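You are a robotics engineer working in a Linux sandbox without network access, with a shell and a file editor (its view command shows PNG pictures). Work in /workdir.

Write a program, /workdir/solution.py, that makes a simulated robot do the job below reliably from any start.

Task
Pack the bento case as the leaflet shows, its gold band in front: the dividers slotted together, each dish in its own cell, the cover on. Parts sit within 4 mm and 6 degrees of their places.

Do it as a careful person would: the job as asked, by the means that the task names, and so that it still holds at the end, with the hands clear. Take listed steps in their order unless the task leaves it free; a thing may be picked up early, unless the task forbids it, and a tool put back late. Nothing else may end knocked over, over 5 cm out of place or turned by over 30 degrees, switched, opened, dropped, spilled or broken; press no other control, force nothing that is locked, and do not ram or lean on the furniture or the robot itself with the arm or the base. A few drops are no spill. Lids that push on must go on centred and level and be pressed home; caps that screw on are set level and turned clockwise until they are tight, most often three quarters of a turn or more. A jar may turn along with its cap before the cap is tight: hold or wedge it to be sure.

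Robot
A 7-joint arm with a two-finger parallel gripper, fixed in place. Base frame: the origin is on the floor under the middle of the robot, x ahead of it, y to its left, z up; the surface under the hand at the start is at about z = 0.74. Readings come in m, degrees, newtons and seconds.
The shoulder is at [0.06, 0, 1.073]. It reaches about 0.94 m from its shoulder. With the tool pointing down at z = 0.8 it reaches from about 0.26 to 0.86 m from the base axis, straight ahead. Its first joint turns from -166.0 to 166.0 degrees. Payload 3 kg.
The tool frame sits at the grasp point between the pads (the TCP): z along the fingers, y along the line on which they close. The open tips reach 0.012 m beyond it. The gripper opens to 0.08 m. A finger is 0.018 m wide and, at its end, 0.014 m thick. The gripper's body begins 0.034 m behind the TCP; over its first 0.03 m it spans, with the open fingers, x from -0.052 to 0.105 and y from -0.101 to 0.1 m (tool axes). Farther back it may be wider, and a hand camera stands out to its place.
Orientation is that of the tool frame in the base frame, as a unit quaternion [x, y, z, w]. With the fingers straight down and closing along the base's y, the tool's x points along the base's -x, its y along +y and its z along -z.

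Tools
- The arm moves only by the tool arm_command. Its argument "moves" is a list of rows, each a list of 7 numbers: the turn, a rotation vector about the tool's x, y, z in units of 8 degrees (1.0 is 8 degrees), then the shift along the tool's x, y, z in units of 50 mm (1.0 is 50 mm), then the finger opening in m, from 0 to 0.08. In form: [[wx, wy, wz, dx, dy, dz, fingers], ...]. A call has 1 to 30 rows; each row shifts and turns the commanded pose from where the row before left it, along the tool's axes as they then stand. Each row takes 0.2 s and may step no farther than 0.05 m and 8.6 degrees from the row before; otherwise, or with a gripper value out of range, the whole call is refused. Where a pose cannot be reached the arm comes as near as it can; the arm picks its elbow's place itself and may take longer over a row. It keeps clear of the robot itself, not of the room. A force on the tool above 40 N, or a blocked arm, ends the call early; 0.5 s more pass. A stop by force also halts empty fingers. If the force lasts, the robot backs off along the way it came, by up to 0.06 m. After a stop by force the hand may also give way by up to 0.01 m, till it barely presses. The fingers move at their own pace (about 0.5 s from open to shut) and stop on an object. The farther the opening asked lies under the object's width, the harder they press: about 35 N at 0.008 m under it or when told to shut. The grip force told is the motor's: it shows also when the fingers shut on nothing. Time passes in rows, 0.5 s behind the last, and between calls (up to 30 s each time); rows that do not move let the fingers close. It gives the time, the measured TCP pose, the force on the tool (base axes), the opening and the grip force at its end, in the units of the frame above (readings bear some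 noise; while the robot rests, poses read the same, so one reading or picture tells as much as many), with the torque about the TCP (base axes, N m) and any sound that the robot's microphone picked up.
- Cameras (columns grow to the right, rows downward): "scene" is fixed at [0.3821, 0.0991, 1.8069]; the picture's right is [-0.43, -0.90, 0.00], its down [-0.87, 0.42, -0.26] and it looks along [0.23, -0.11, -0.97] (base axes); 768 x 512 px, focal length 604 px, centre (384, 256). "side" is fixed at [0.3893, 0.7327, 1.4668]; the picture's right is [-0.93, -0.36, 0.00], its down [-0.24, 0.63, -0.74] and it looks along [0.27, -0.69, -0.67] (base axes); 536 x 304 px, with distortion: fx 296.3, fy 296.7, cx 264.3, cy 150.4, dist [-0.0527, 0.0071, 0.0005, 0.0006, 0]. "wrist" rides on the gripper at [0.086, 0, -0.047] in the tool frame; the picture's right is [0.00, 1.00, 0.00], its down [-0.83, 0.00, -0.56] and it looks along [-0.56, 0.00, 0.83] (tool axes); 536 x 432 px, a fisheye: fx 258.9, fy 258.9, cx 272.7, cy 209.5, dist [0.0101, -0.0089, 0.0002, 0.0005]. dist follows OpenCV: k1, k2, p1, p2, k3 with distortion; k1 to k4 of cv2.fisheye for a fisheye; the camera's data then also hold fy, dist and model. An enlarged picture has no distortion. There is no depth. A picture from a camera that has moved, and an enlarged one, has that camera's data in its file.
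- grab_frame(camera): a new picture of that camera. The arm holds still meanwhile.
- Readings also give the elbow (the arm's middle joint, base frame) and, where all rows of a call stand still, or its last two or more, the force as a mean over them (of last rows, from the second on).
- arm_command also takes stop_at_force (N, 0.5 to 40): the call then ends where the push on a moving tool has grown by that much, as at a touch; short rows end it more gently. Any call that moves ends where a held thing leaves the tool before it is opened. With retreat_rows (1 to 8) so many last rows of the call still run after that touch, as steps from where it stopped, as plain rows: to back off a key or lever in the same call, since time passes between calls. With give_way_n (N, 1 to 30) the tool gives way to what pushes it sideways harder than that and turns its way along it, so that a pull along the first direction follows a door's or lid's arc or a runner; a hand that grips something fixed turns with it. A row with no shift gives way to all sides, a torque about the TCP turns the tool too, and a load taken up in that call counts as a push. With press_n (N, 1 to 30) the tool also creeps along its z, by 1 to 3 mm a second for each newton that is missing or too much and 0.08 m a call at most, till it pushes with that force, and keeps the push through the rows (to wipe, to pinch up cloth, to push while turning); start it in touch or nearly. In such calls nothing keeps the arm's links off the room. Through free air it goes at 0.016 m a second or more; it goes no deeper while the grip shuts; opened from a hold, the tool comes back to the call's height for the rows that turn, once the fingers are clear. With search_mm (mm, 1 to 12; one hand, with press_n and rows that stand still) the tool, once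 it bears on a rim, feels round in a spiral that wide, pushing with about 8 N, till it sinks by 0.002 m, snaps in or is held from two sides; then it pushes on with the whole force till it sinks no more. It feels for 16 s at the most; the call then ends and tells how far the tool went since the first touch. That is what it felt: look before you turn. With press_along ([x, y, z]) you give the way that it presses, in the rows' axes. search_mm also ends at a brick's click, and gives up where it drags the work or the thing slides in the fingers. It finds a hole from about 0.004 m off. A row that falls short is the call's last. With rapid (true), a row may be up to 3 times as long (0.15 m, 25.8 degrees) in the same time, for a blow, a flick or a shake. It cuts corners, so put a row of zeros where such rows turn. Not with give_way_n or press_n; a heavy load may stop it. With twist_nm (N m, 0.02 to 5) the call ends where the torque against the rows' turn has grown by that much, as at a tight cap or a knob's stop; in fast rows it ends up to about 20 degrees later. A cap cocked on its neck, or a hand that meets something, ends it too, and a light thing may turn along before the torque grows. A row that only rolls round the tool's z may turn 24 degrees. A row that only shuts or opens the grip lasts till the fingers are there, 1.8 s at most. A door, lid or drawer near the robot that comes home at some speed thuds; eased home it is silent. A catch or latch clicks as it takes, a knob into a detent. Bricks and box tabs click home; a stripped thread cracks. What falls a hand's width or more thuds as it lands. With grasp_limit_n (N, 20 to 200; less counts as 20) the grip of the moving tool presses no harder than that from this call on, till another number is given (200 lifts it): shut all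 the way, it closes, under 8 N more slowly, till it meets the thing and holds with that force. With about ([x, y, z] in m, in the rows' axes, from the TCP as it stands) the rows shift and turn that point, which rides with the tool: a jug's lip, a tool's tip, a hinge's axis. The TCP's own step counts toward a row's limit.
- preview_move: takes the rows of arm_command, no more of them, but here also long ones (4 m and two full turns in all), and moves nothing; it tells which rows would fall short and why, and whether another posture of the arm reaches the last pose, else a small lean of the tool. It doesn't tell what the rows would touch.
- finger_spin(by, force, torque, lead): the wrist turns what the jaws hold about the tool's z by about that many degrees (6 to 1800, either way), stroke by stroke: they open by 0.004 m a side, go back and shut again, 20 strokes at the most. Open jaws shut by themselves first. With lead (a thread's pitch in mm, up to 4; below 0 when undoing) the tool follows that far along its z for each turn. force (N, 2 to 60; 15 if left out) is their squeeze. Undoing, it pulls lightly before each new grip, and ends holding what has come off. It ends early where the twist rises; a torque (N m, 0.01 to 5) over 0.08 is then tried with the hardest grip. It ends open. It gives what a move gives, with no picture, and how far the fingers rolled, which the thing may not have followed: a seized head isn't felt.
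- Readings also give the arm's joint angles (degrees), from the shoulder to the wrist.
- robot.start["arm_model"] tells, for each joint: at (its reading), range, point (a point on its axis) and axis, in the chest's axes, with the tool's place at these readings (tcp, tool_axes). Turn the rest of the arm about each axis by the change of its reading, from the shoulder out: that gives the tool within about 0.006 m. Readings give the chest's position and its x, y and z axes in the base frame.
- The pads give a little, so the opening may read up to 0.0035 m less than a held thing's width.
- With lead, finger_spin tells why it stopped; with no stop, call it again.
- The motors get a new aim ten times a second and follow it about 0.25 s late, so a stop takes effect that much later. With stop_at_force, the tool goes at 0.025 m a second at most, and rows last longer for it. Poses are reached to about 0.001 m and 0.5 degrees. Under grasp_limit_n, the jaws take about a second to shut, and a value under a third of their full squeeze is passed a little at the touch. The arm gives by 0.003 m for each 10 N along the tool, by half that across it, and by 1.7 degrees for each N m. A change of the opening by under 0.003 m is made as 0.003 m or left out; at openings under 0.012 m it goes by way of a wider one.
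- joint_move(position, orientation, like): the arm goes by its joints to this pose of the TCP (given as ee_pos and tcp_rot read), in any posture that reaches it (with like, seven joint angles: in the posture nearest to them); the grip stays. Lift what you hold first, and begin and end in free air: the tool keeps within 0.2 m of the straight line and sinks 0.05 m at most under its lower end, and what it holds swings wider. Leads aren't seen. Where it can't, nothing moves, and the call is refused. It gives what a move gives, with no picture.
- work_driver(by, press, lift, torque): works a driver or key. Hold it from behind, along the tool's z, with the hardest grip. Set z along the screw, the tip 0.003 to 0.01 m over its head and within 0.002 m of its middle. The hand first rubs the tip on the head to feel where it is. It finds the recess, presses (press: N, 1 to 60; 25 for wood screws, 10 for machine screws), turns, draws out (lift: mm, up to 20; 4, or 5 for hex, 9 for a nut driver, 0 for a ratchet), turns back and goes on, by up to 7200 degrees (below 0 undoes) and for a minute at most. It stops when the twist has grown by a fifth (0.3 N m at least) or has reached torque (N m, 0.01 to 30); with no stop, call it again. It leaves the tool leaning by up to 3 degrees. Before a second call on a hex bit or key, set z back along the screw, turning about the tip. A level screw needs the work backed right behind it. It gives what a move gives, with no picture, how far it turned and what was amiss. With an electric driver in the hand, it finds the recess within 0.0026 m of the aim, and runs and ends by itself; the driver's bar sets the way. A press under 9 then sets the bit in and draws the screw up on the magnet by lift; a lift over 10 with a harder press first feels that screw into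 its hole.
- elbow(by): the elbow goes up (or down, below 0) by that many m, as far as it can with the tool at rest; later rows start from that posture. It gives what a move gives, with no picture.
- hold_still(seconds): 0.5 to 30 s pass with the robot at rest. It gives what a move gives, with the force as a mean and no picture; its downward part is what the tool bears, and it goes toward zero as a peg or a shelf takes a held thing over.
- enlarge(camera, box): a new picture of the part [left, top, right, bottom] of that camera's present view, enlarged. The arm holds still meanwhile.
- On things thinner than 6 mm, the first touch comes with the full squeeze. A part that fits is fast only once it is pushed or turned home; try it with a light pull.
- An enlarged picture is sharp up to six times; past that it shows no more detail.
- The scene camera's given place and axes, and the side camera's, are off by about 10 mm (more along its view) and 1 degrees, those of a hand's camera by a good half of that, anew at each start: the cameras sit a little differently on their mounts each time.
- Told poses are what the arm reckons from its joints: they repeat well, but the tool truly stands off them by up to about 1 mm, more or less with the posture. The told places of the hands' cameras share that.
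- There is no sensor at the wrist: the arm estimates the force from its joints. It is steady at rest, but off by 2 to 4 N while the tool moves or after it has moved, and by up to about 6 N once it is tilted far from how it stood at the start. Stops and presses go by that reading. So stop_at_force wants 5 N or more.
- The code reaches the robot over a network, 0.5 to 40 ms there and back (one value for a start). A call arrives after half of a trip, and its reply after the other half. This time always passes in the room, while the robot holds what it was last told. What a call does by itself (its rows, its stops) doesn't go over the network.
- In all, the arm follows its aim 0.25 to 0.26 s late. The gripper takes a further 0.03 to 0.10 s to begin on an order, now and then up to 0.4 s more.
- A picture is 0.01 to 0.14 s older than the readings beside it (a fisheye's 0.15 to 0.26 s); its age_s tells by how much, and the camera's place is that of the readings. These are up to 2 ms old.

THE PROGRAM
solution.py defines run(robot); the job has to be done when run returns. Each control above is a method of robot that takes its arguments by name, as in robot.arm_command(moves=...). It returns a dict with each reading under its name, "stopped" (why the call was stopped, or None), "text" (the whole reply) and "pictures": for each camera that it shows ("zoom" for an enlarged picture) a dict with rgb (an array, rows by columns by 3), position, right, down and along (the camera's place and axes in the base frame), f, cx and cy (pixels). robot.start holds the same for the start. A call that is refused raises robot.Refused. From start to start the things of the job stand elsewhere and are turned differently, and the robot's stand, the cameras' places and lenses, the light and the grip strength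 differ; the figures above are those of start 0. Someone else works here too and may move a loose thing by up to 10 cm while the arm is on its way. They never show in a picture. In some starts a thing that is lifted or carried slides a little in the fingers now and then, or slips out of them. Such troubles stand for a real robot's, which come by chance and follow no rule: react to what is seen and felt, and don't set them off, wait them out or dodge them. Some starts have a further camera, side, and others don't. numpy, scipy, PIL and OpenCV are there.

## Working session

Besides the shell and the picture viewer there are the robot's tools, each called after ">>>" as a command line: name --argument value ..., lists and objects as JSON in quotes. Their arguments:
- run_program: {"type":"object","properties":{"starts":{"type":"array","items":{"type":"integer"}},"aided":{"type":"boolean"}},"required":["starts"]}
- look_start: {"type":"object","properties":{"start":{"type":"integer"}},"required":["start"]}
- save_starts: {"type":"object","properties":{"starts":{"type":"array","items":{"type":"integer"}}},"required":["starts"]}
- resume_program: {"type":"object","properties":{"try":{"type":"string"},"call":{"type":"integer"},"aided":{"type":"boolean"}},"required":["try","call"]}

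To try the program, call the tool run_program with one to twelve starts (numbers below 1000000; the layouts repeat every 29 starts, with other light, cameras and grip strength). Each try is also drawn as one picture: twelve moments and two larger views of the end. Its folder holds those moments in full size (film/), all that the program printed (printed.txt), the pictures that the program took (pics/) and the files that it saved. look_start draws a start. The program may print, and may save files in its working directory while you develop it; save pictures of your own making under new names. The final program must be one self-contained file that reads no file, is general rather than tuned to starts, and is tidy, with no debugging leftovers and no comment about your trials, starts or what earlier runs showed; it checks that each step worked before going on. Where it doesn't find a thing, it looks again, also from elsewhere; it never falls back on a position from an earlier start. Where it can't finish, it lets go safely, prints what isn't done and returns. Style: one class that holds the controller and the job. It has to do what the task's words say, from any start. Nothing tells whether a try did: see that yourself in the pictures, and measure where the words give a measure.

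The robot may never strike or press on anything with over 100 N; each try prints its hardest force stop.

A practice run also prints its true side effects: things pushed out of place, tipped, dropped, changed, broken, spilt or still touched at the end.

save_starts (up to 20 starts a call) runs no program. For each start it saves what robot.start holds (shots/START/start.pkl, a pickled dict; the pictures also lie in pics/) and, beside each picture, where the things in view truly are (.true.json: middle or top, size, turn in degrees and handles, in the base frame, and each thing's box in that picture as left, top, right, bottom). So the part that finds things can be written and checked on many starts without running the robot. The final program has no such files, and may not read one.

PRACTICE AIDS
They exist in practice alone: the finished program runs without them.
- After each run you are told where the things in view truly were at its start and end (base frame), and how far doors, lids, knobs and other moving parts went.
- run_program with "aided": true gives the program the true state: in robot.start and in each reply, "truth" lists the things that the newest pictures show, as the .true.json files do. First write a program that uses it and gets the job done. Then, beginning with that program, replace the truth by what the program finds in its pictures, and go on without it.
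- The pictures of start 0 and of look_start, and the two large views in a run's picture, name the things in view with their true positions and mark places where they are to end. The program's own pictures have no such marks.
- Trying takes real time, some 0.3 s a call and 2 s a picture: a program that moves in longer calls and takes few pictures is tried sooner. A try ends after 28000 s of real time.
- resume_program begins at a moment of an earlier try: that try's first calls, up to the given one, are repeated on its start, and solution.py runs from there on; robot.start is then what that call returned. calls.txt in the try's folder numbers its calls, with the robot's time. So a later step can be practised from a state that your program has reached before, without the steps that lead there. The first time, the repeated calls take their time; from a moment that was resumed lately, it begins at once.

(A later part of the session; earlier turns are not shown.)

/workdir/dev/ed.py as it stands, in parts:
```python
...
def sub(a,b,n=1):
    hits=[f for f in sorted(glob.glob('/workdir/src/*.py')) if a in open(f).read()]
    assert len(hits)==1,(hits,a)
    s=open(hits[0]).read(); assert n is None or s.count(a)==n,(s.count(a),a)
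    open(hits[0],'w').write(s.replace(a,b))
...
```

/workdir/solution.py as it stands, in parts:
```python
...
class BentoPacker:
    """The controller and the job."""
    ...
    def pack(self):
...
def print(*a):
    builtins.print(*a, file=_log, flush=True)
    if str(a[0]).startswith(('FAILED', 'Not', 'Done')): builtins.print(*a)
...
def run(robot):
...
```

```bash
cd /workdir && cat src/a_parts.py src/a_parts2.py src/a_parts2b.py src/a_parts3.py
```

```text
# ---------------------------------------------------------------- the dividers

# A divider's frame lies in the middle of its top, x along it.
DIVIDER_TOP, DIVIDER_HEIGHT, DIVIDER_HALF = 0.033, 0.024, 0.002
DIVIDER_LENGTH = {'green': 0.185, 'pale': 0.170}
CHAMFER = (0.0015, 0.003)
DIVIDER_COLOUR = {'green': (102, 127, 66), 'pale': (169, 146, 112)}
YELLOWISH = (0, 1, -1)


def divider_outline(kind, reach=(-1.0, 1.0)):
    """The edges of a divider that stand out against what lies behind it, as far as their x lies within reach."""
    end = DIVIDER_LENGTH[kind] / 2

    def outline(eye):
        edges = []
        for side in (-1, 1):
            if side * eye[1] < DIVIDER_HALF + 0.01 * eye[2]:
                top = line((0.003 - end, side * DIVIDER_HALF, 0), (end - 0.003, side * DIVIDER_HALF, 0), side * Y, 90)
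                edges.append(top[np.abs(np.abs(top[:, 0]) - SLOTS[0]) > 0.006])
            slope = (end - side * eye[0]) / eye[2]
            x, z = (end - CHAMFER[0], 0) if slope > 0.5 else (end, -CHAMFER[1])
            z = z if slope > 0 else CHAMFER[1] - DIVIDER_HEIGHT
            edges.append(line((side * x, -0.0007, z), (side * x, 0.0007, z), side * X, 8))
        edges = np.vstack(edges)
        return edges[(edges[:, 0] > reach[0]) & (edges[:, 0] < reach[1])]

    return outline


def fit_divider(view, kind, guess, reach):
    """Fits a divider whose height is known: its sides as far as reach, and its near end, which may have slid."""
    end, glow = DIVIDER_LENGTH[kind] / 2, view.rgb @ np.float32(YELLOWISH)
    for _ in range(2):
        guess, support = fit([view], guess, divider_outline(kind, (0.002 - end, reach)), YELLOWISH,
                             [1e-5, 0.003, 1e-5, 1e-5, 1e-5, 0.03], (16, 6, 2))
        middle = apply(guess, line((0.004 - end, 0, 0), (0.03 - end, 0, 0), Y, 20)[:, :3])
        level = np.nan_to_num(np.percentile(sample(glow, project(view, middle)), 70))
        flat = SimpleNamespace(**{**vars(view), 'rgb': np.minimum(glow, 0.6 * level)[..., None]})
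        guess, tip = fit([flat], guess, divider_outline(kind, (-1, 0.002 - end)), (1,), [0.02] + [1e-5] * 5, (60, 10, 3))
    return guess if support > 0.5 and tip > 0.2 else None


def spot_dividers(view, table, kind, half=0.3):
    """Upright dividers of that kind in the picture as (score, pose), the best first."""
    step, end = 0.0015, DIVIDER_LENGTH[kind] / 2
    rgb, points = plan_view(view, pose(aim_point(view, table + DIVIDER_TOP)), half, step)
    light = np.nan_to_num(rgb[..., 1] - rgb[..., 2]) / np.percentile(view.rgb[..., 1], 80)
    glow = np.float32(likeness(rgb, DIVIDER_COLOUR[kind], 0.06) * light)
    ridge = np.clip(2 * glow / np.maximum(cv2.dilate(glow, np.ones((11, 11))), 0.12) - 0.8, 0, 1)
    grid = np.stack([*np.meshgrid(*[np.arange(-70, 71) * step] * 2), np.zeros((141, 141))], -1)
    yaws, scores = np.arange(0, 180, 2) * DEG, []
    for yaw in yaws:
        along, across = np.abs(apply(pose(yaw=-yaw), grid)[..., :2]).transpose(2, 0, 1)
        middle, flanks = ((along < end) * np.exp(-((across - d) / 0.0015) ** 2) for d in (0, 0.011))
        kernel = middle / middle.sum() - flanks / flanks.sum()
        scores.append(cv2.filter2D(np.float32(ridge), -1, np.float32(kernel), borderType=cv2.BORDER_CONSTANT))
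    score, turn, found = np.max(scores, 0), np.argmax(scores, 0), []
    while score.max() > 0.4:
        cell = np.unravel_index(score.argmax(), score.shape)
        found.append((score[cell], pose(points[cell], yaws[turn[cell]])))
        score[(np.abs(apply(inv(found[-1][1]), points)[..., :2]) < (2 * end, 0.015)).all(-1)] = 0
    return found


# ---------------------------------------------------------------- the dishes

# A dish's frame lies in the middle of its rim.
DISH_RADIUS, DISH_BORE = 0.0232, 0.0206
RIM_ON_TRAY, RIM_IN_CASE = 0.041, 0.048
CELL = (0.06067, 0.05583)

# For each dish: its cell (column, row) on the leaflet, its rim's and its food's colour,
# and how often the food's pattern repeats in a turn.
DISHES = {
    'blue omelette': ((-1, 1), (49, 55, 75), (124, 103, 46), 2),
    'yellow black bean': ((0, 1), (126, 105, 54), (28, 25, 21), 8),
    'green radish': ((1, 1), (60, 77, 61), (147, 112, 119), 2),
    'teal carrot': ((-1, 0), (47, 70, 69), (115, 60, 23), 3),
    'purple knotweed': ((0, 0), (78, 62, 91), (96, 103, 73), 6),
    'white pork': ((1, 0), (114, 112, 109), (85, 62, 43), 2),
    'pink soy bean': ((-1, -1), (123, 93, 97), (51, 72, 31), 8),
    'brown rice': ((0, -1), (86, 64, 52), (142, 139, 135), 12),
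    'orange plum': ((1, -1), (113, 74, 47), (75, 28, 27), 3),
}
STRIPED = ('blue omelette', 'white pork')   # these foods lie in strips along the dish's x
PATTERN_SLACK = {'green radish': 26 * DEG, 'yellow black bean': math.pi, 'brown rice': math.pi}   # they tell no finer


def rings(view, dish, radii):
    """The picture's colours on circles about the dish's middle, as radii by angles by colours."""
    points = np.array([circle(radius, 0, count=72)[:, :3] for radius in radii])
    return sample(view.rgb, project(view, apply(dish, points)))


def name_dish(view, dish):
    """The dish that has these colours, whatever the brightness, and how much they differ."""
    seen = np.r_[np.median(rings(view, dish, [0.0219])[0], 0), rings(view, dish, np.arange(4, 16) * 1e-3).mean((0, 1))]
    differences = {name: np.std(np.log((seen + 4) / (np.r_[rim, food] + 4))) for name, (_, rim, food, _) in DISHES.items()}
    name = min(differences, key=differences.get)
    return name, np.nan_to_num(differences[name], nan=9)


def fit_dish(view, guess):
    """Fits the rim's inner edge near the guess; gives a score (1 is perfect), the dish's name and its pose."""
    millimetre = 0.001 * view.f / np.linalg.norm(guess[:3, 3] - view.camera[:3, 3])
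    dish, support = fit([view], guess, lambda eye: circle(DISH_BORE, 0, -1), (1, 1, 1), [0.002] * 2 + [1e-5] * 4,
                        (1 + millimetre, 2))
    name, difference = name_dish(view, dish)
    return support - 2.5 * difference, name, dish


def spot_dishes(view, centre, half):
    """The dishes, by name, whose rims lie at the centre's level and within half of it."""
    step = 0.001
    rgb, points = plan_view(view, pose(centre), half + DISH_RADIUS, step)
    slope = np.nan_to_num(np.gradient(cv2.GaussianBlur(np.log(rgb.sum(-1) + 20), (0, 0), 0.8), step))
    slope /= np.hypot(*slope) + 15
    offsets = np.mgrid[-24:25, -24:25] * step
    radius = np.hypot(*offsets) + 1e-9
    ring = np.exp(-((radius - DISH_BORE) / 0.0008) ** 2)
    score = sum(cv2.filter2D(np.float32(s), -1, np.float32(ring * o / radius / ring.sum())) for s, o in zip(slope, offsets))
    peaks = (score == maximum_filter(score, 7)) & (score > 0.3)
    fits = [fit_dish(view, pose(place)) for place in points[peaks][np.argsort(-score[peaks])[:40]]]
    return {name: dish for quality, name, dish in sorted(fits, key=lambda f: f[0]) if quality > 0.42}


def pattern_yaw(view, name, dish):
    """The yaw that the food's pattern shows, the nearest to the dish's present one among equal turns."""
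    food, repeats = shifted(dish, 0.002 * Z), DISHES[name][3]
    if name in STRIPED:
        shade = np.log(np.nan_to_num(plan_view(view, food, 0.012, 0.0005)[0]).sum(-1) + 30)
        down, right = np.gradient(cv2.GaussianBlur(shade, (0, 0), 1.0))
        wave = -((right + 1j * down) ** 2)[np.hypot(*np.mgrid[-24:25, -24:25]) < 20].sum()
    else:
        wave = np.fft.ifft(np.nan_to_num(rings(view, food, np.arange(6, 20) * 1e-3)).sum((0, 2)))[repeats]
    turn = np.angle(wave) / repeats
    return yaw_of(dish) + (turn if abs(turn) > PATTERN_SLACK.get(name, 0) else 0)


# A dish that has fallen may lie any way. Its frame then lies in its middle, so far under the rim.
DISH_MIDDLE = 0.018
DISH_HULL = np.vstack([circle(radius, DISH_MIDDLE - depth, count=24)
                       for radius, depth in ((DISH_RADIUS, 0), (DISH_RADIUS, 0.029), (0.017, 0.04))])[:, :3]
DISH_WALL = np.vstack([circle(DISH_RADIUS, DISH_MIDDLE - depth, count=24) for depth in (0.003, 0.011, 0.019, 0.027)])
DISH_DISC = np.vstack([circle(radius, 0, count=12) for radius in (0.005, 0.01, 0.014)])[:, :3]


def like_dish(view, rgb, name):
    """How much these colours are like the dish's wall, which is more saturated than its rim, given the picture's brightness."""
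    tint, seen = chroma(DISHES[name][1]) - 1 / 3, chroma(rgb) - 1 / 3
    off = np.linalg.norm(seen - np.clip(seen @ tint / (tint @ tint), 0.9, 1.9)[..., None] * tint, axis=-1)
    shade = np.log((np.nan_to_num(rgb).mean(-1) + 1) / np.mean(DISHES[name][1]) * 90 / np.median(view.rgb[::40, ::40]))
    return np.clip(1.6 - off / (0.02 + 0.15 * np.linalg.norm(tint)), 0, 1) * np.clip(3 - 3 * np.abs(shade), 0, 1)


def fallen_score(view, name, dish):
    """How well the picture shows the dish in this pose, by its silhouette and its colours (1 is perfect)."""
    hull = cv2.convexHull(np.float32(project(view, apply(dish, DISH_HULL))))[:, 0]
    hull = np.vstack([hull, hull[:1]])
    run = np.r_[0, np.cumsum(np.hypot(*np.diff(hull, axis=0).T))]
    border = np.stack([np.interp(np.arange(60) / 60 * run[-1], run, column) for column in hull.T], 1)
    shades = np.log(sample(view.rgb, border + np.array([-0.15, -0.05, 0.05])[:, None, None] * (border - border.mean(0))) + 10)
    within, step = np.nan_to_num(np.linalg.norm(np.diff(shades, axis=0), axis=2))
    eye = apply(inv(dish), view.camera[:3, 3])
    eye /= np.linalg.norm(eye)
    wall, end = (sample(view.rgb, project(view, apply(dish, points))) for points in
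                 (DISH_WALL[:, :3], DISH_DISC + (DISH_MIDDLE - 0.04 * (eye[2] < 0)) * Z))
    end = like_dish(view, end, name).mean() if eye[2] < 0 else likeness(end.mean(0), DISHES[name][2], 0.05)
    weights = np.r_[np.maximum(DISH_WALL[:, 6:] @ eye - 0.2, 0), 20 * abs(eye[2])]
    return np.mean(step / (step + within + 0.08)) * np.average(np.r_[like_dish(view, wall, name), end], weights=weights)


def fit_fallen(views, name, place, tries):
    """The pose near that place in which the pictures show the dish best, and its score."""
    def cost(five, start):
        dish = shifted(start, 0.004 * five[:3]) @ nudge(np.r_[0, 0, 0, 0.25 * five[3:], 0])
        return 0.002 * five[:3] @ five[:3] - np.mean([fallen_score(view, name, dish) for view in views]), dish

    attitudes = [pose(yaw=yaw * DEG) @ nudge([0, 0, 0, 0, tilt * DEG, 0])
                 for tilt, count in ((1, 1), (45, 8), (90, 16), (135, 8), (179, 1)) for yaw in np.arange(count) * 360 / count]
    found, places = [], [place + by for by in product((-0.01, 0, 0.01), (-0.01, 0, 0.01), (0, 0.018))]
    for _ in range(2):
        starts = [shifted(attitude, place) for place in places for attitude in attitudes]
        for start in sorted(starts, key=lambda start: cost(np.zeros(5), start)[0])[:tries]:
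            best = minimize(lambda five: cost(five, start)[0], np.zeros(5), method='Nelder-Mead',
                            options={'initial_simplex': np.vstack([np.zeros(5), np.eye(5)]), 'xatol': 0.1, 'fatol': 0.003})
            found.append(cost(best.x, start))
        score, dish = min(found, key=lambda match: match[0])
        places = [dish[:3, 3]]
    return dish, -score


def spot_fallen(view, name, level):
    """Spots of the dish's size and colour in the picture, the best first."""
    step = 0.002
    rgb, points = plan_view(view, pose(aim_point(view, level)), 0.34, step)
    radius, angle = np.hypot(*np.mgrid[-16:17, -16:17]) * step, np.arctan2(*np.mgrid[-16:17, -16:17])
    slope = np.nan_to_num(np.linalg.norm(np.gradient(np.log(rgb + 10), axis=(0, 1)), axis=(0, 3)))
    edges = cv2.dilate(np.float32(slope / (slope + 0.08)), np.ones((3, 3)))
    around = [correlate(edges, (np.abs(radius - 0.024) < 0.003) & (np.cos(angle - turn) > 0.9)) for turn in np.arange(8) * 45 * DEG]
    score = correlate(np.float32(like_dish(view, rgb, name)), radius < 0.02) * np.mean(np.sort(around, 0)[:5], 0)
    peaks = (score == maximum_filter(score, 15)) & (score > 0.1)
    return points[peaks][np.argsort(-score[peaks])]


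# ---------------------------------------------------------------- the cover

# The cover's frame lies in the middle of its top, x along its longer sides.
COVER_HALF, COVER_HEIGHT, COVER_WALL = (0.1025, 0.095), 0.056, 0.004
COVER_LEVELS = (0.065, 0.056, 0.088)   # its top over the table: on the board, on the table, on the case's walls
COVER_SEAT = pose(0.032 * Z)
KNOB_RADIUS, KNOB_TOP, KNOB_HEAD = 0.0137, 0.026, 0.015


def knob_outline(eye):
    """The silhouette of the knob's head: its top's far edge and its foot's near edge."""
    top, foot = circle(KNOB_RADIUS, KNOB_TOP - 0.0025), circle(KNOB_RADIUS, KNOB_TOP - KNOB_HEAD)
    facing = ((eye - top[:, :3]) * top[:, 6:]).sum(1) > 0
    return np.vstack([top[~facing], foot[facing & (np.abs(top[:, 6:8] @ eye[:2]) < 0.7 * np.hypot(*eye[:2]))]])


def cover_outline(inset=0.0):
    """The edges round the cover's top."""
    edges = []
    for axis, (out, along) in enumerate(((X, Y), (Y, X))):
        for side in (out, -out):
            middle, end = side * (COVER_HALF[axis] - inset) - COVER_WALL * Z, along * (COVER_HALF[1 - axis] - 0.008)
            edges.append(line(middle - end, middle + end, side, 80))
    return np.vstack(edges)


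COVER_EDGES = np.array([cover_outline(0.0), cover_outline(COVER_WALL)])


def cover_score(view, cover):
    """The share of the cover's sides along which both faces of its wall show as edges, however faint."""
    points, out = COVER_EDGES[..., :3], COVER_EDGES[..., 6:]
    inside, outside = (np.log(sample(view.rgb, project(view, apply(cover, points + d * out))).sum(-1) + 30)
                       for d in (-0.0008, 0.0008))
    step = np.where(visible(view, apply(cover, points)), np.nan_to_num(inside - outside), 0)
    step = np.abs(step.reshape(2, -1, 10).mean(2))
    return np.mean(np.sqrt(np.prod(step / (step + 0.06), 0)))


def fit_cover(views, guess):
    """Moves the cover's pose to where it scores best; gives the pose and the score."""
    def moved(four):
        return guess @ pose(0.001 * four[:3], four[3] * DEG)

    def cost(four):
        return 0.002 * four @ four - np.mean([cover_score(view, moved(four)) for view in views])

    best = minimize(cost, np.zeros(4), method='Nelder-Mead',
                    options={'initial_simplex': np.vstack([np.zeros(4), np.eye(4)]), 'xatol': 0.05, 'fatol': 0.001})
    return moved(best.x), -best.fun


def spot_knobs(view, level, half):
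    """The darkest round spots at that level in the picture, the best first."""
    step = 0.0015
    rgb, points = plan_view(view, pose(aim_point(view, level)), half, step)
    shade = np.log(rgb.max(-1) + 10)
    radius, angle = np.hypot(*np.mgrid[-18:19, -18:19]) * step, np.arctan2(*np.mgrid[-18:19, -18:19])
    around = [correlate(shade, (np.abs(radius - 0.024) < 0.003) & (np.cos(angle - turn) > 0.9)) for turn in np.arange(8) * 45 * DEG]
    score = np.nan_to_num(np.min(around, 0) - correlate(np.nan_to_num(shade, nan=9), radius < KNOB_RADIUS - 0.002))
    peaks = (score == maximum_filter(score, 15)) & (score > 0.15)
    return points[peaks][np.argsort(-score[peaks])[:4]]


def spot_cover(view, top, half=0.3):
    """The best match for the cover with its top at that level, and its score."""
    best = (0.0, None)
    for place in spot_knobs(view, top + KNOB_TOP - 0.005, half):
        knob, support = fit([view], at_height(pose(place), top), knob_outline, (-1, -1, -1), [0.003] * 2 + [1e-5] * 4, (8, 4, 2))
        for yaw in np.arange(180) * DEG if support > 0.5 else ():
            cover = pose(knob[:3, 3], yaw)
            best = max(best, (cover_score(view, cover), cover), key=lambda match: match[0])
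    return fit_cover([view], best[1]) if best[1] is not None else (None, 0.0)
```

```bash
cd /workdir && cat src/d_dishes.py src/d_fallen.py src/e_cover.py; cat dev/hook.py dev/full.py
```

```text
    # ------------------------------------------------------------ the dishes

    def cell(self, name):
        """The dish's place in the case's frame."""
        return pose(np.r_[np.multiply(DISHES[name][0], CELL), RIM_IN_CASE - CASE_TOP])

    def in_case(self, place):
        return (np.abs(apply(inv(self.case), place)[:2]) < CASE_INNER).all()

    def see_dishes(self, view, centre, half):
        """Notes where the dishes in this part of the picture stand; gives their names."""
        seen = []
        for level in (RIM_ON_TRAY, RIM_IN_CASE):
            for name, dish in spot_dishes(view, np.r_[centre[:2], self.table + level], half).items():
                if self.in_case(dish[:3, 3]) == (level == RIM_IN_CASE):
                    self.dishes[name] = pose(dish[:3, 3], yaw_of(self.dishes.get(name, self.tray)))
                    seen.append(name)
        return seen

    def survey_dishes(self):
        """Finds the tray by its dishes, and the turn that they have in common."""
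        self.opening = 0.08
        self.tray = pose(self.beside_case(-0.27), yaw_of(self.row()))
        for view in self.search(self.tray[:3, 3]):
            seen = self.see_dishes(view, aim_point(view, self.table), 0.3)
            turns = [wrap(pattern_yaw(view, name, self.dishes[name]) - yaw_of(self.tray))
                     for name in seen if DISHES[name][3] < 4 and name not in PATTERN_SLACK]
            if len(turns) > 2:
                self.tray = pose(np.mean([self.dishes[name][:3, 3] for name in seen], 0), yaw_of(self.tray) + np.median(turns))
                break
        self.dishes = {name: pose(dish[:3, 3], yaw_of(self.tray)) for name, dish in self.dishes.items()}
        self.note('dishes', len(self.dishes), yaw_of(self.tray) / DEG)

    def find_dish(self, name):
        """Finds a dish again that is not where it was, and stands it up if it has fallen. False if that fails."""
        hint = self.dishes.pop(name, self.tray)[:3, 3]
        self.opening = 0.08
        for view in self.search(hint):
            if name in self.see_dishes(view, aim_point(view, self.table), 0.3):
                return True
            dish = self.see_fallen(view, name)
            if dish is not None:
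                return self.stand_up(name, dish)
        return False

    def sight_dish(self, name):
        """Measures the dish from above; False if it is not to be seen near its noted place."""
        view, before = self.snap(42 * DEG), self.dishes[name]
        if self.in_case(before[:3, 3]) and not self.sight_case(view):
            self.find_case()
            return False
        if name not in self.see_dishes(view, before[:3, 3], 0.09):
            return False
        self.dishes[name] = pose(self.dishes[name][:3, 3], pattern_yaw(view, name, self.dishes[name]))
        self.note('sight', name, (six_of(inv(before) @ self.dishes[name]) * [1e3, 1e3, 1, 1, 1, 57.3])[[0, 1, 5]])
        return True

    def crowding(self, tool, name):
        """A cost for open fingers that come near other dishes, and for a hand that comes near the leaflet."""
        others = np.array([other[:2, 3] for key, other in self.dishes.items() if key != name] + [(9, 9)])
        room = np.linalg.norm(apply(tool, FINGER_OUTLINE)[:, None, :2] - others, axis=-1).min() - DISH_RADIUS
        return 2000 * max(0, 0.004 - room) + 100 * max(0, self.toward_leaflet(apply(tool, HAND_OUTLINE)).max())

    def toward_leaflet(self, points):
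        """How far the points lie within the space behind the case where the leaflet stands."""
        local = apply(inv(self.row()), points)
        return np.minimum(local[..., 1] - 0.17, 0.27 - np.abs(local[..., 0]))

    def dish_grip(self, name):
        """The best way to take the dish: the tool's pose, the dish's pose in it, and whether that serves for its cell.

        In the cell the fingers have to stand in opposite corners. A dish too far off for that is first set nearer.
        """
        dish, goal = self.dishes[name], self.case @ self.cell(name)
        repeats, corner = DISHES[name][3], math.atan2(*CELL)
        as_on_tray = abs(wrap(yaw_of(dish) - yaw_of(self.tray))) < 10 * DEG
        direct = product([True], range(repeats), (corner, -corner, math.pi - corner, corner - math.pi), range(-15, 13, 3))
        nearer = product([False], [0], np.arange(0, 360, 15) * DEG, range(-30, 13, 3))
        options = []
        for serves, turn, heading, lean in (*direct, *nearer):
            grip = hand(abs(lean) * 1e-4 * Z, heading, lean * DEG)
            take = dish @ pose(yaw=2 * math.pi * turn / repeats) @ grip
            put = goal @ grip if serves else pose(self.tray[:3, 3], yaw_of(dish)) @ grip
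            if all(reachable(tool, 0.003) and reachable(at_height(tool, self.table + CARRY)) for tool in (take, put)):
                cost = (5 * (not serves) + 8 * (turn > 0 and as_on_tray) + abs(lean) / 10 + abs(wrist_turn(take)) / 6
                        + self.crowding(take, name))
                options.append((cost, take, inv(grip), serves))
        if not options:
            raise RuntimeError(f'the {name} dish is out of reach')
        return min(options, key=lambda option: option[0])[1:]

    def set_down(self, held, place):
        """Lowers the held dish onto its place; False if it comes to bear higher up."""
        self.travel(shifted(place, 0.031 * Z) @ inv(held))
        proud = self.lower(shifted(place, -0.0015 * Z) @ inv(held))
        self.note('set down', proud * 1e3, self.reading['grip_width'], (six_of(inv(place) @ self.tool() @ held) * [1e3, 1e3, 1e3, 57.3, 57.3, 57.3]))
        return proud < 0.009

    def move_dish(self, name):
        """Puts the dish into its cell, or back where it stood if it does not go in. False if it was missed or lost."""
        take, held, serves = self.dish_grip(name)
        self.note('grip', name, serves, wrist_turn(take) / DEG, math.asin(take[2, 0]) / DEG, wrap(yaw_of(take @ held) - yaw_of(self.dishes[name])) / DEG)
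        self.opening = 0.056
        self.travel(shifted(take, 0.024 * Z))
        if self.lower(take) < 0.004 and self.grasp(2 * DISH_RADIUS, 0.005):
            self.note('took', six_of(inv(take @ held) @ self.tool() @ held) * [1e3, 1e3, 1e3, 57.3, 57.3, 57.3])
            del self.dishes[name]
            with suppress(self.Slipped):
                self.move(shifted(self.aim, 0.03 * Z), pace=0.012)
                if serves:
                    self.over_case(self.cell(name) @ inv(held))
                if not self.set_down(held, self.case @ self.cell(name) if serves else pose(self.tray[:3, 3], yaw_of(take @ held))):
                    self.set_down(held, take @ held)
            place = (self.aim @ held)[:3, 3]
            level = self.table + (RIM_IN_CASE if self.in_case(place) else RIM_ON_TRAY)
            self.dishes[name] = at_height(pose(place, yaw_of(self.aim @ held)), level)
        kept = self.holding
        self.release(0.056)
        return kept

    def dish_in_place(self, name, slack):
        off = six_of(inv(self.case @ self.cell(name)) @ self.dishes[name])
        return math.hypot(*off[:2]) < slack and abs(off[5]) < 4.5 * DEG

    def trim_mount(self, dish):
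        """A dish that was just set down stands midway between the fingers; if it seems not to, the camera is off."""
        aside = (dish[:3, 3] - self.aim[:3, 3]) @ self.aim[:3, 1]
        self.note('aside', aside * 1e3)
        if abs(aside) < 0.003:
            self.mount = shifted(self.mount, -0.25 * aside * X)

    def pack_dish(self, name):
        """Sights and moves the dish until it stands in its cell; gives up for now where it is not to be had."""
        just_set = False
        for _ in range(10):
            before = self.dishes.get(name)
            if before is not None:
                self.opening = 0.056
                self.travel(at_height(self.aim if just_set else self.dish_grip(name)[0], self.table + CARRY))
            if before is None or not self.sight_dish(name):
                if not self.find_dish(name):
                    return
            elif gap(before, self.dishes[name]) < 0.015:
                if just_set:
                    self.trim_mount(self.dishes[name])
                if self.dish_in_place(name, 0.0022):
                    self.note('PACKED', name, (six_of(inv(self.case @ self.cell(name)) @ self.dishes[name]) * [1e3, 1e3, 1, 1, 1, 57.3])[[0, 1, 5]])
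                    return
                just_set = self.move_dish(name)
                continue
            just_set = False

    def pack_dishes(self):
        """Packs the nearest dishes first, then looks the case over and sets right what is amiss."""
        self.tag = 'tray'
        self.survey_dishes()
        amiss = DISHES
        for _ in range(4):
            for name in sorted(amiss, key=lambda name: gap(self.dishes.get(name, self.tray), pose(SHOULDER))):
                self.tag = name.split()[0]
                self.pack_dish(name)
            self.opening = 0.08
            self.tag = 'all'
            seen = self.see_dishes(self.view_case(5 * DEG), self.case[:3, 3], 0.09)
            amiss = [name for name in DISHES if name not in seen or not self.dish_in_place(name, 0.0034)]
            self.note('AMISS', str(amiss))
            if not amiss:
                return
        raise RuntimeError(f'not in their cells: {", ".join(amiss)}')

    # ------------------------------------------------------------ a fallen dish

    def see_fallen(self, view, name):
        """The dish's pose, measured from close by, if this picture shows it in any attitude; else None."""
        spots = [spot for spot in spot_fallen(view, name, self.table + DISH_RADIUS)
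                 if visible(view, spot[None])[0] and self.toward_leaflet(spot) < 0.02
                 and all(gap(pose(spot), other) > 0.03 for other in self.dishes.values())]
        matches = sorted((fit_fallen([view], name, spot, 3) for spot in spots[:8]), key=lambda match: -match[1])
        self.note('fallen spots', [m[1] for m in matches] or [0])
        best = (None, 0.42)
        for place in [rough[:3, 3] for rough, score in matches[:3] if score > 0.33]:
            views = [self.look(place, 0.22, pitch * DEG, bearing(place) + turn * DEG)
                     for turn, pitch in ((-60, 20), (0, 30), (70, 25), (0, 0))]
            match = fit_fallen(views, name, np.r_[place[:2], self.table + DISH_RADIUS], 8)
            self.note('FALLEN', name, match[1], match[0][:3, 3], math.acos(match[0][2, 2]) / DEG)
            best = max(best, match, key=lambda match: match[1])
            if best[1] > 0.53:
                break
        return best[0]

    def fallen_grip(self, name, dish):
        """The tool's pose across the fallen dish's wall, or None if there is no room for the fingers."""
        options = [(15, None)]
        for around, lean in product(np.arange(0, 360, 10) * DEG, np.arange(-20, 21, 10) * DEG):
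            across = (dish @ pose(yaw=around))[:3, 1]
            roll = -math.asin(across[2])
            take = (hand(dish[:3, 3], math.atan2(-across[0], across[1])) @ nudge([0, 0, 0, roll, 0, 0])
                    @ nudge([0, 0, 0, 0, -lean, 0]) @ pose(-0.008 * Z))
            if abs(roll) < 16 * DEG and reachable(take, 0.003) and reachable(at_height(take, self.table + CARRY)):
                options.append((8 * abs(lean) + 16 * abs(roll) + abs(wrist_turn(take)) / 6 + self.crowding(take, name), take))
        return min(options, key=lambda option: option[0])[1]

    def roll_upright(self, held):
        """Turns the held dish upright in front of the case, in strokes between which it rests on the table."""
        spot, leans = apply(self.row(), -0.2 * Y), np.arange(-45, 23) * DEG
        tools = [hand(spot, bearing(spot), lean) for lean in leans]
        for stroke in range(3):
            tilts = leans + math.atan2(held[0, 2], -held[2, 2])
            falls = wrap(tilts, math.pi / 2)
            best = np.argmin(np.abs(wrap(tilts - falls)) + np.abs(falls) * np.where(np.abs(falls) < 25 * DEG, 1, 99))
            dish = pose(spot - (tools[best] @ held)[:3, 3]) @ tools[best] @ held
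            foot = min(apply(dish, DISH_HULL), key=lambda point: point[2])
            dish, foot[2] = shifted(dish, (self.table - foot[2]) * Z), self.table
            self.travel(shifted(dish, 0.015 * Z) @ inv(held), clear=0.045 if stroke else CARRY)
            self.lower(shifted(dish, -0.004 * Z) @ inv(held), force=8)
            rest = wrap(tilts[best] - falls[best])
            self.note('stroke', leans[best] / DEG, falls[best] / DEG, rest / DEG, (self.tool() @ held - dish)[2, 3] * 1e3)
            if abs(rest) < 45 * DEG:
                return
            dish = pose(foot) @ nudge(np.r_[0, 0, 0, falls[best] * tools[0][:3, 1]]) @ pose(-foot) @ dish
            take = pose(dish[:3, 3] - spot) @ tools[-1 if rest > 0 else 0] @ pose(-0.005 * Z)
            self.opening, self.holding = 0.056, False
            self.command([np.zeros(6)] * 3)
            self.move(take, pace=0.01)
            if not self.grasp(2 * DISH_RADIUS, 0.005):
                return
            held = inv(take) @ dish

    def stand_up(self, name, dish):
        """Takes the dish from where it lies and stands it on the table; False if there is no room to take it."""
        self.dishes[name] = at_height(pose(dish[:3, 3], yaw_of(self.tray)), self.table + RIM_ON_TRAY)
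        if dish[2, 2] > math.cos(12 * DEG) and dish[2, 3] < self.table + RIM_ON_TRAY - DISH_MIDDLE + 0.004:
            return True
        take = self.fallen_grip(name, dish)
        if take is None:
            return False
        self.opening = 0.058
        self.travel(shifted(take, 0.035 * Z))
        short = self.lower(take, force=8)
        self.note('fallen grip', short * 1e3, math.asin(take[2, 0]) / DEG, math.asin(take[2, 1]) / DEG)
        if short < 0.013:
            self.move(shifted(self.aim, 0.001 * Z))
            held = inv(self.aim) @ dish
            if self.grasp(2 * DISH_RADIUS, 0.006):
                with suppress(self.Slipped):
                    self.move(shifted(self.aim, 0.03 * Z), pace=0.012)
                    self.roll_upright(held)
                self.dishes[name] = at_height(pose(self.aim[:3, 3], yaw_of(self.tray)), self.table + RIM_ON_TRAY)
        self.release(0.058)
        return True

    # ------------------------------------------------------------ the cover

    def find_cover(self, hint):
        """Looks for the cover and measures it from above."""
        self.opening = 0.08
        for view in self.search(hint):
            cover, score = max((spot_cover(view, self.table + level) for level in COVER_LEVELS), key=lambda match: match[1])
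            self.note('cover seen', score)
            if score > 0.3:
                views = [self.look(cover[:3, 3], 0.25, 8 * DEG, bearing(cover[:3, 3]) + turn * DEG) for turn in (90, 0)]
                cover, score = max((spot_cover(views[0], self.table + level, 0.1) for level in COVER_LEVELS), key=lambda match: match[1])
                if score > 0.3:
                    cover, score = fit_cover(views, cover)
                    self.note('cover measured', score, cover[:3, 3], yaw_of(cover) / DEG)
                    if score > 0.4:
                        return cover
        raise RuntimeError('the cover is not to be seen')

    def cover_grip(self, cover):
        """The tool's pose on the knob, and the cover's pose in it, for the least turning on the way to the case."""
        seat = self.case @ COVER_SEAT
        cover = pose(cover[:3, 3], yaw_of(seat) + wrap(yaw_of(cover) - yaw_of(seat), math.pi))
        options = []
        for heading, lean in product(np.arange(4) * 90 * DEG, range(0, 16, 3)):
            grip = hand((KNOB_TOP - 0.006) * Z, heading, lean * DEG)
            tools = [tool for low in (cover @ grip, seat @ grip) for tool in (low, at_height(low, self.table + CARRY))]
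            cost = 99 * (not all(reachable(tool, 0.003) for tool in tools)) + lean + sum(abs(wrist_turn(tool)) for tool in tools)
            options.append((cost, cover @ grip, inv(grip)))
        return min(options, key=lambda option: option[0])[1:]

    def seat_cover(self, held):
        """Lowers the held cover over the walls, turning it a little this way and that while it rides on them."""
        self.over_case(COVER_SEAT @ inv(held))
        for turn in (0, 1, -1, 2, -2, 3, -3):
            seat = self.case @ COVER_SEAT @ pose(yaw=turn * DEG)
            self.move(shifted(seat, 0.04 * Z) @ inv(held), pace=0.015)
            proud = self.lower(shifted(seat, -0.0015 * Z) @ inv(held))
            self.note('COVER', turn, proud * 1e3)
            if proud < 0.016:
                return True
        return False

    def move_cover(self, cover):
        """Takes the cover by its knob and puts it on the case, or back where it stood if it does not go on."""
        take, held = self.cover_grip(cover)
        clear = pose(apply(self.row(), apply(inv(self.row()), cover[:3, 3]) * X - 0.02 * Y), yaw_of(take @ held))
        clear = at_height(clear @ inv(held), self.table + CARRY)
        self.opening = 0.045
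        self.travel(shifted(take, 0.025 * Z))
        if self.lower(take) < 0.004 and self.grasp(2 * KNOB_RADIUS, 0.003):
            with suppress(self.Slipped):
                self.move(shifted(take, 0.02 * Z), pace=0.01)
                self.travel(clear, pace=0.025)
                if not self.seat_cover(held):
                    self.travel(clear, pace=0.025)
                    self.travel(shifted(take, 0.02 * Z), pace=0.025)
                    self.lower(take)
        self.release(0.045)

    def cover_is_on(self):
        self.opening = 0.08
        view = self.view_case(8 * DEG)
        cover, score = fit_cover([view], self.case @ COVER_SEAT)
        off = six_of(inv(self.case @ COVER_SEAT) @ cover)
        self.note('cover on', score, off * [1e3, 1e3, 1e3, 57.3, 57.3, 57.3])
        return score > 0.35 and np.abs(off[:3]).max() < 0.004

    def put_cover_on(self):
        self.tag = 'cover'
        hint = self.beside_case(0.25)
        for _ in range(5):
            self.move_cover(self.find_cover(hint))
            hint = at_height(self.aim, self.case[2, 3])[:3, 3]
            if self.cover_is_on():
                return
        raise RuntimeError('the cover does not go on')

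    # ------------------------------------------------------------ the job

    def let_go(self):
        """Sets down what the hand holds and draws the hand clear."""
        if self.holding:
            with suppress(self.Slipped):
                self.lower(at_height(self.aim, self.table + TIP))
        self.release(min(0.08, self.reading['grip_width'] + 0.01))
        self.move(at_least(self.aim, self.table + CARRY))

    def pack(self):
        steps = {'the case with its band in front': self.set_out_case, 'the dividers': self.fit_dividers,
                 'the dishes': self.pack_dishes, 'the cover': self.put_cover_on}
        for done, step in enumerate(steps.values()):
            try:
                step()
            except (RuntimeError, self.robot.Refused) as trouble:
                self.let_go()
                print(f'Not done: {", ".join(list(steps)[done:])} ({trouble}).')
                return
        print('Done: the bento case is packed.')


import pickle, time, builtins
_log = open('log.txt', 'w')
def print(*a):
    builtins.print(*a, file=_log, flush=True)
    if str(a[0]).startswith(('FAILED', 'Not', 'Done')): builtins.print(*a)
class Rec(BentoPacker):
    count = 0
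    tag = ''
    def snap(self, field=35 * DEG):
        v = super().snap(field)
        Rec.count += 1
        d = dict(vars(v)); d['rgb'] = cv2.imencode('.png', self._raw['rgb'])[1]; d['white'] = self.white
        d.update(truth=self._truth, case=self.case, table=self.table, clock=self.reading['clock'], width=self.reading['grip_width'])
        pickle.dump(d, open(f'v{Rec.count:03d}_{self.tag}.pkl', 'wb'))
        return v
    def __init__(self, robot):
        me = self
        class Spy:
            Refused = robot.Refused; start = robot.start
            def __getattr__(s, n): return getattr(robot, n)
            def enlarge(s, **k):
                r = robot.enlarge(**k); me._raw = r['pictures']['zoom']; me._truth = r.get('truth'); return r
            def arm_command(s, **k):
                r = robot.arm_command(**k)
                extra = [l for l in r['text'].split('\n') if not l.startswith(('clock', 'ee_pos', 'tcp_rot', 'contact_f', 'mean f', 'moment', 'grip_w', 'finger_f', 'joint', 'elbow', 'chest', 'stops so far'))]
                if extra or me.verbose: print('   ~', r['clock'], r['ee_pos'], r['contact_force'], r['grip_width'], r['finger_force'], [e[:70] for e in extra])
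                return r
        super().__init__(Spy())
    verbose = False
def run(robot):
    b = Rec(robot)
    b.pack()
    if b._truth:
        b.opening = .08
        b.tag = 'end'; b.look(b.case[:3, 3], .27, 10 * DEG)
        T = {t['name']: t for t in b._truth}; C = pose(T['bento case']['centre'], T['bento case']['yaw'] * DEG)
        for t in b._truth:
            n = t['name'][:-5]
            rel = apply(inv(C @ (b.cell(n) if n in DISHES else pose())), t['centre']) * 1e3
            print('TRUE', t['name'], np.round(rel), wrap(t['yaw'] - T['bento case']['yaw'], 360), t['tilt'])
```

```bash
cd /workdir && ls runs | tail -3; ls runs/037* | head -20; cat dev/sm.py; grep -n -i "pink" -A3 runs/037*/*164*/log.txt | head -60
```

```text
037_start162
037_start163
037_start164
runs/037_start145:
calls.txt
film
film.png
log.txt
pics
printed.txt
solution.py
v001_cal.pkl
v002_cal.pkl
v003_cal.pkl
v004_cal.pkl
v005_cal.pkl
v006_cal.pkl
v007_cal.pkl
v008_cal.pkl
v009_green.pkl
v010_green.pkl
v011_green.pkl
v012_green.pkl
"""Short summary of the logs of one run number."""
import sys,glob,re,numpy as np
for d in sorted(glob.glob(f'/workdir/runs/{sys.argv[1]}_start*')):
    L=open(d+'/log.txt').read().split('\n')
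    def nums(l): return [float(x) for x in re.findall(r'-?\d+\.?\d*(?:e-?\d+)?',l.split(']',1)[1] if l.startswith('[') else l)]
    P=[nums(l) for l in L if 'PACKED' in l]
    print('==',d.split('/')[-1],[l for l in L if l.startswith(('Done','Not'))],'t',[l for l in L if l.startswith('[')][-1].split(']')[0][1:])
    print('  proud',[round(nums(l)[0],1) for l in L if 'PROUD' in l],'seated',[(round(nums(l)[0],2),round(max(nums(l)[1:]),1)) for l in L if 'SEATED' in l])
    if P: print('  packed',[round(float(np.hypot(p[0],p[1])),1) for p in P],'grips',sum(' grip ' in l for l in L),'sync',sum('SYNC' in l for l in L),'cover',[nums(l) for l in L if 'COVER' in l],[round(nums(l)[0],2) for l in L if 'cover ' in l and l.startswith('[')])
    for l in L:
        if re.search(r"SLIPPED|MISSED|FALLEN|stroke|REFUSED|AMISS \['|level|out of reach|blocked|backed|LOST",l): print('    ',l[:150])
    T=[l for l in L if l.startswith('TRUE') and 'leaflet' not in l and 'tray' not in l and 'board' not in l]
    D=[nums(l) for l in T if 'dish' in l]
    if D: print('  true dishes',len(D),'max',round(max(np.hypot(d[0],d[1]) for d in D),1),'yaw',[d[3] for d in D if abs(d[3])>3],'div z',[nums(l)[2] for l in T if 'divider' in l],'cover',[nums(l) for l in T if 'cover' in l])
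    A=[round(nums(l)[0],1) for l in L if ' aside ' in l]
    if A: print('  aside',A)grep: runs/037*/*164*/log.txt: No such file or directory
```

```bash
cd /workdir && grep -n -i "pink" -A3 runs/037_start164/log.txt | head -60; grep -n "dishes" runs/037_start164/log.txt; grep TRUE runs/037_start164/log.txt; cat runs/037_start164/printed.txt
```

```text
63:[270] sight pink soy bean [1.14, -0.92, 1.45]
64:[270] grip pink soy bean 1.0 -13.76 -0.0 0.0
65-[276] grasp 45.8 34.8
66-[276] took [0.4077, -0.045, 0.2173, -0.0683, -0.2188, -0.2662]
67-[282] sight case 0.8448 [-2.27, 0.51, -0.7, 1.48]
--
71:[291] sight pink soy bean [1.55, -1.41, -0.24]
72-[291] aside -2.09
73:[291] grip pink soy bean 1.0 -1.56 -0.0 -45.0
74-[298] grasp 46.1 34.5
75-[298] took [0.2042, 0.5009, 0.4174, -0.0787, 0.0833, -0.1416]
76-[303] sight case 0.8142 [-1.14, -0.68, -0.26, -1.96]
--
80:[313] sight pink soy bean [0.02, -0.36, 1.39]
81-[313] aside 0.2334
82:[313] PACKED pink soy bean [-0.0, -0.15, 1.33]
83-[318] sight brown rice [-0.37, 2.69, 0.0]
84-[318] grip brown rice 1.0 -29.93 -0.0 0.0
85-[324] grasp 45.8 34.8
--
190:TRUE pink soy bean dish [-0. -0. -2.] 45.0 0
191-TRUE brown rice dish [ 2. -1. -2.] 2.0 0
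192-TRUE orange plum dish [ 1.  1. -2.] 1.0 0
193-TRUE bento leaflet [ -2. 279. 117.] 0.0 0
40:[216] dishes 9.0 -99.39
TRUE bento case [0. 0. 0.] 0.0 0
TRUE long green divider [  0. -28.   4.] -180.0 0
TRUE short pale divider [-31.   0.   4.] 90.0 0
TRUE long green divider [ 0. 29.  4.] -180.0 0
TRUE short pale divider [31.  1.  4.] 90.0 0
TRUE clear cover [ 2.  1. 33.] 0.0 0
TRUE blue omelette dish [ 1. -1. -2.] 1.0 0
TRUE yellow black bean dish [-1.  2. -2.] 1.0 0
TRUE green radish dish [ 1.  2. -2.] 2.0 0
TRUE teal carrot dish [-0.  0. -2.] 1.0 0
TRUE purple knotweed dish [ 1. -1. -2.] 1.0 0
TRUE white pork dish [-1. -1. -2.] 0.0 0
TRUE pink soy bean dish [-0. -0. -2.] 45.0 0
TRUE brown rice dish [ 2. -1. -2.] 2.0 0
TRUE orange plum dish [ 1.  1. -2.] 1.0 0
TRUE bento leaflet [ -2. 279. 117.] 0.0 0
Done: the bento case is packed.
```

View /workdir/runs/037_start164/film.png

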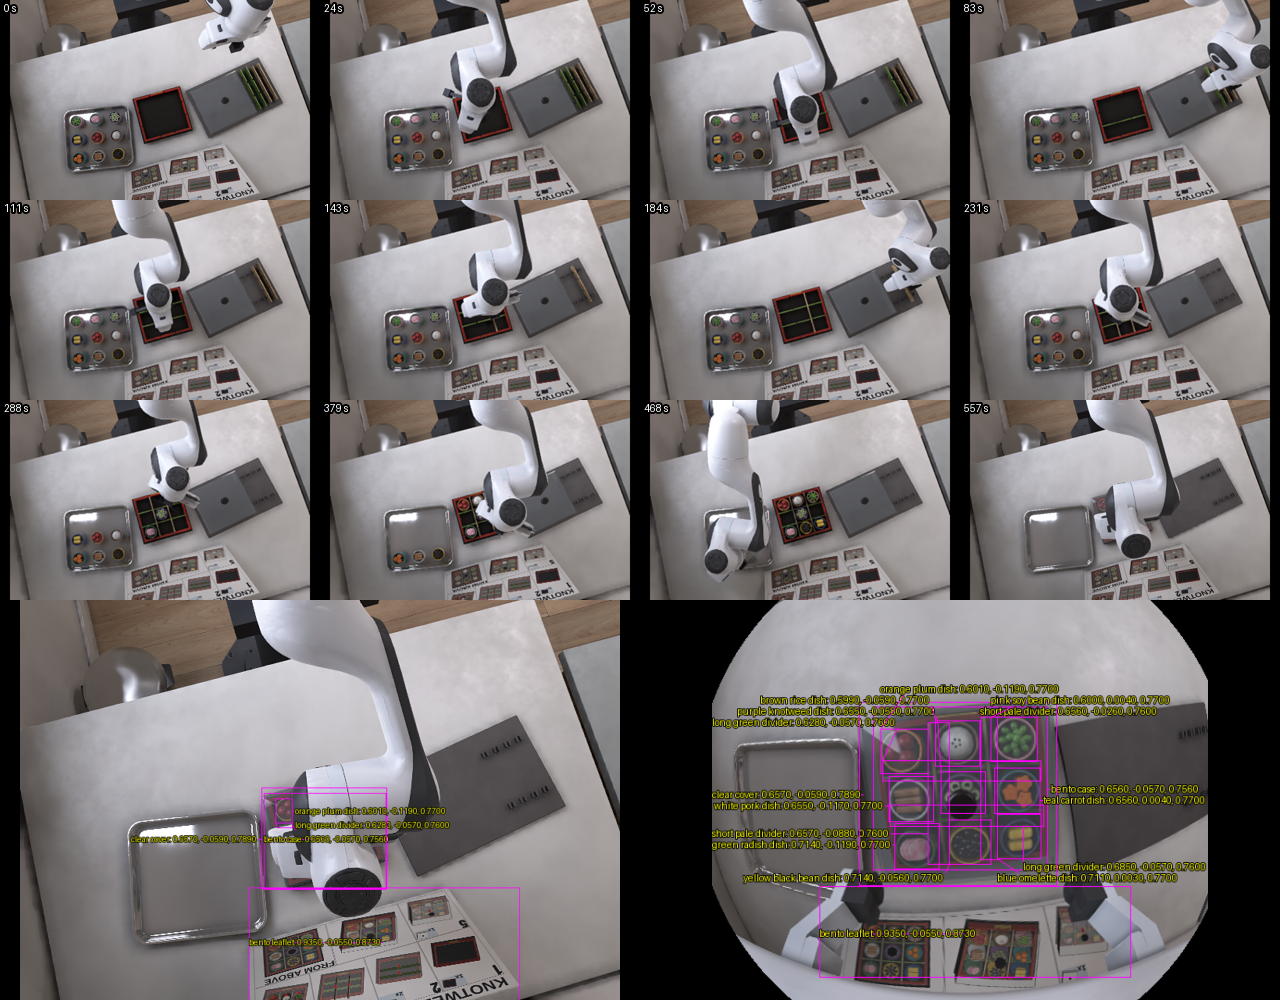

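```bash
cd /workdir && cat dev/ed.py && cat > dev/clean.py <<'EOF'
"""Builds the final solution.py from src, without the notes."""
import glob, re, sys
text = ''.join(open(f).read() for f in sorted(glob.glob('/workdir/src/a_*.py')) + sorted(glob.glob('/workdir/src/[b-z]_*.py')))
text = re.sub(r'    def note\(self, \*what\):\n.*\n', '', text)
text = ''.join(l for l in text.splitlines(True) if not re.match(r'\s*self\.(note\(|tag = )', l))
text = text.rstrip('\n') + '\n\n\ndef run(robot):\n    BentoPacker(robot).pack()\n'
open(sys.argv[1] if len(sys.argv) > 1 else '/workdir/solution.py', 'w').write(text)
EOF
python dev/clean.py tmp/clean.py && wc -l tmp/clean.py && awk 'length>120{print FNR": "length": "$0}' tmp/clean.py; python -m pyflakes tmp/clean.py 2>&1 | head; python - <<'EOF'
import ast,re,collections
s=open('/workdir/tmp/clean.py').read()
t=ast.parse(s)
names=collections.Counter(re.findall(r'[A-Za-z_][A-Za-z_0-9]*',s))
for n in ast.walk(t):
    if isinstance(n,(ast.FunctionDef,ast.ClassDef)) and names[n.name]<2: print('unused def',n.name)
    if isinstance(n,ast.Name) and isinstance(n.ctx,ast.Store) and names[n.id]<2: print('unused name',n.id)
for f in ast.walk(t):
    if isinstance(f,ast.FunctionDef):
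        st={n.id for n in ast.walk(f) if isinstance(n,ast.Name) and isinstance(n.ctx,ast.Store)}|{a.arg for a in f.args.args}
        ld={n.id for n in ast.walk(f) if isinstance(n,ast.Name) and isinstance(n.ctx,ast.Load)}
        if st-ld-{'_','self'}: print(f.name,st-ld-{'_','self'})
EOF
```

```text
import glob
def sub(a,b,n=1):
    hits=[f for f in sorted(glob.glob('/workdir/src/*.py')) if a in open(f).read()]
    assert len(hits)==1,(hits,a)
    s=open(hits[0]).read(); assert n is None or s.count(a)==n,(s.count(a),a)
    open(hits[0],'w').write(s.replace(a,b))
def cut(a,b,new):
    hits=[f for f in sorted(glob.glob('/workdir/src/*.py')) if a in open(f).read()]
    assert len(hits)==1,(hits,a)
    s=open(hits[0]).read(); i=s.index(a); j=s.index(b,i+1) if b else len(s)
    open(hits[0],'w').write(s[:i]+new+s[j:])
1351 tmp/clean.py
24: 126: FINGER_OUTLINE = np.array([(x, y, 0) for x in (-0.009, 0, 0.009) for y in (-0.043, -0.03, 0.03, 0.043)])   # open round a dish
397: 121:         guess, tip = fit([flat], guess, divider_outline(kind, (-1, 0.002 - end)), (1,), [0.02] + [1e-5] * 5, (60, 10, 3))
456: 123:     differences = {name: np.std(np.log((seen + 4) / (np.r_[rim, food] + 4))) for name, (_, rim, food, _) in DISHES.items()}
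479: 124:     score = sum(cv2.filter2D(np.float32(s), -1, np.float32(ring * o / radius / ring.sum())) for s, o in zip(slope, offsets))
507: 128:     """How much these colours are like the dish's wall, which is more saturated than its rim, given the picture's brightness."""
520: 126:     shades = np.log(sample(view.rgb, border + np.array([-0.15, -0.05, 0.05])[:, None, None] * (border - border.mean(0))) + 10)
538: 126:                  for tilt, count in ((1, 1), (45, 8), (90, 16), (135, 8), (179, 1)) for yaw in np.arange(count) * 360 / count]
544: 123:                             options={'initial_simplex': np.vstack([np.zeros(5), np.eye(5)]), 'xatol': 0.1, 'fatol': 0.003})
558: 132:     around = [correlate(edges, (np.abs(radius - 0.024) < 0.003) & (np.cos(angle - turn) > 0.9)) for turn in np.arange(8) * 45 * DEG]
622: 132:     around = [correlate(shade, (np.abs(radius - 0.024) < 0.003) & (np.cos(angle - turn) > 0.9)) for turn in np.arange(8) * 45 * DEG]
632: 129:         knob, support = fit([view], at_height(pose(place), top), knob_outline, (-1, -1, -1), [0.003] * 2 + [1e-5] * 4, (8, 4, 2))
823: 131:         self.dishes.update({name: case @ inv(self.case) @ dish for name, dish in self.dishes.items() if self.in_case(dish[:3, 3])})
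864: 128:         """Takes the case by its near (side -1) or far (1) wall and slides it over the table: first the turn, then the shift."""
884: 131:             turn = wrap(yaw_of(home) - yaw_of(self.case) + 45 * DEG) - 45 * DEG   # a half turn goes clockwise, away from the cover
894: 127:             self.slide_case(pose(apply(home, -next_out * Y), yaw_of(self.case) + turn), 1 if min(out, next_out) > 0.07 else -1)
935: 138:             self.move(*[shifted(d @ inv(divider) @ grip, up * Z) for d, up in ((divider, 0.002), (drawn, 0.002), (drawn, 0))], pace=0.008)
943: 131:             for divider in [divider for _, divider in spot_dividers(view, self.table, kind) if gap(divider, self.case) > 0.12][:2]:
951: 121:         """Presses the held divider onto the wall that runs along it, which levels it; gives its new pose in the hand."""
992: 124:         """The pose of the divider that stands in these slots, seen from aside to tell its height; None if there is none."""
1047: 127:                 self.tray = pose(np.mean([self.dishes[name][:3, 3] for name in seen], 0), yaw_of(self.tray) + np.median(turns))
1093: 122:         direct = product([True], range(repeats), (corner, -corner, math.pi - corner, corner - math.pi), range(-15, 13, 3))
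1125: 131:                 if not self.set_down(held, self.case @ self.cell(name) if serves else pose(self.tray[:3, 3], yaw_of(take @ held))):
1205: 126:                 options.append((8 * abs(lean) + 16 * abs(roll) + abs(wrist_turn(take)) / 6 + self.crowding(take, name), take))
1261: 124:             cover, score = max((spot_cover(view, self.table + level) for level in COVER_LEVELS), key=lambda match: match[1])
1264: 137:                 cover, score = max((spot_cover(views[0], self.table + level, 0.1) for level in COVER_LEVELS), key=lambda match: match[1])
1279: 129:             cost = 99 * (not all(reachable(tool, 0.003) for tool in tools)) + lean + sum(abs(wrist_turn(tool)) for tool in tools)
python3.13: No module named pyflakes
unused def __init__
unused name CASE_DEPTH
unused name COVER_HEIGHT
```

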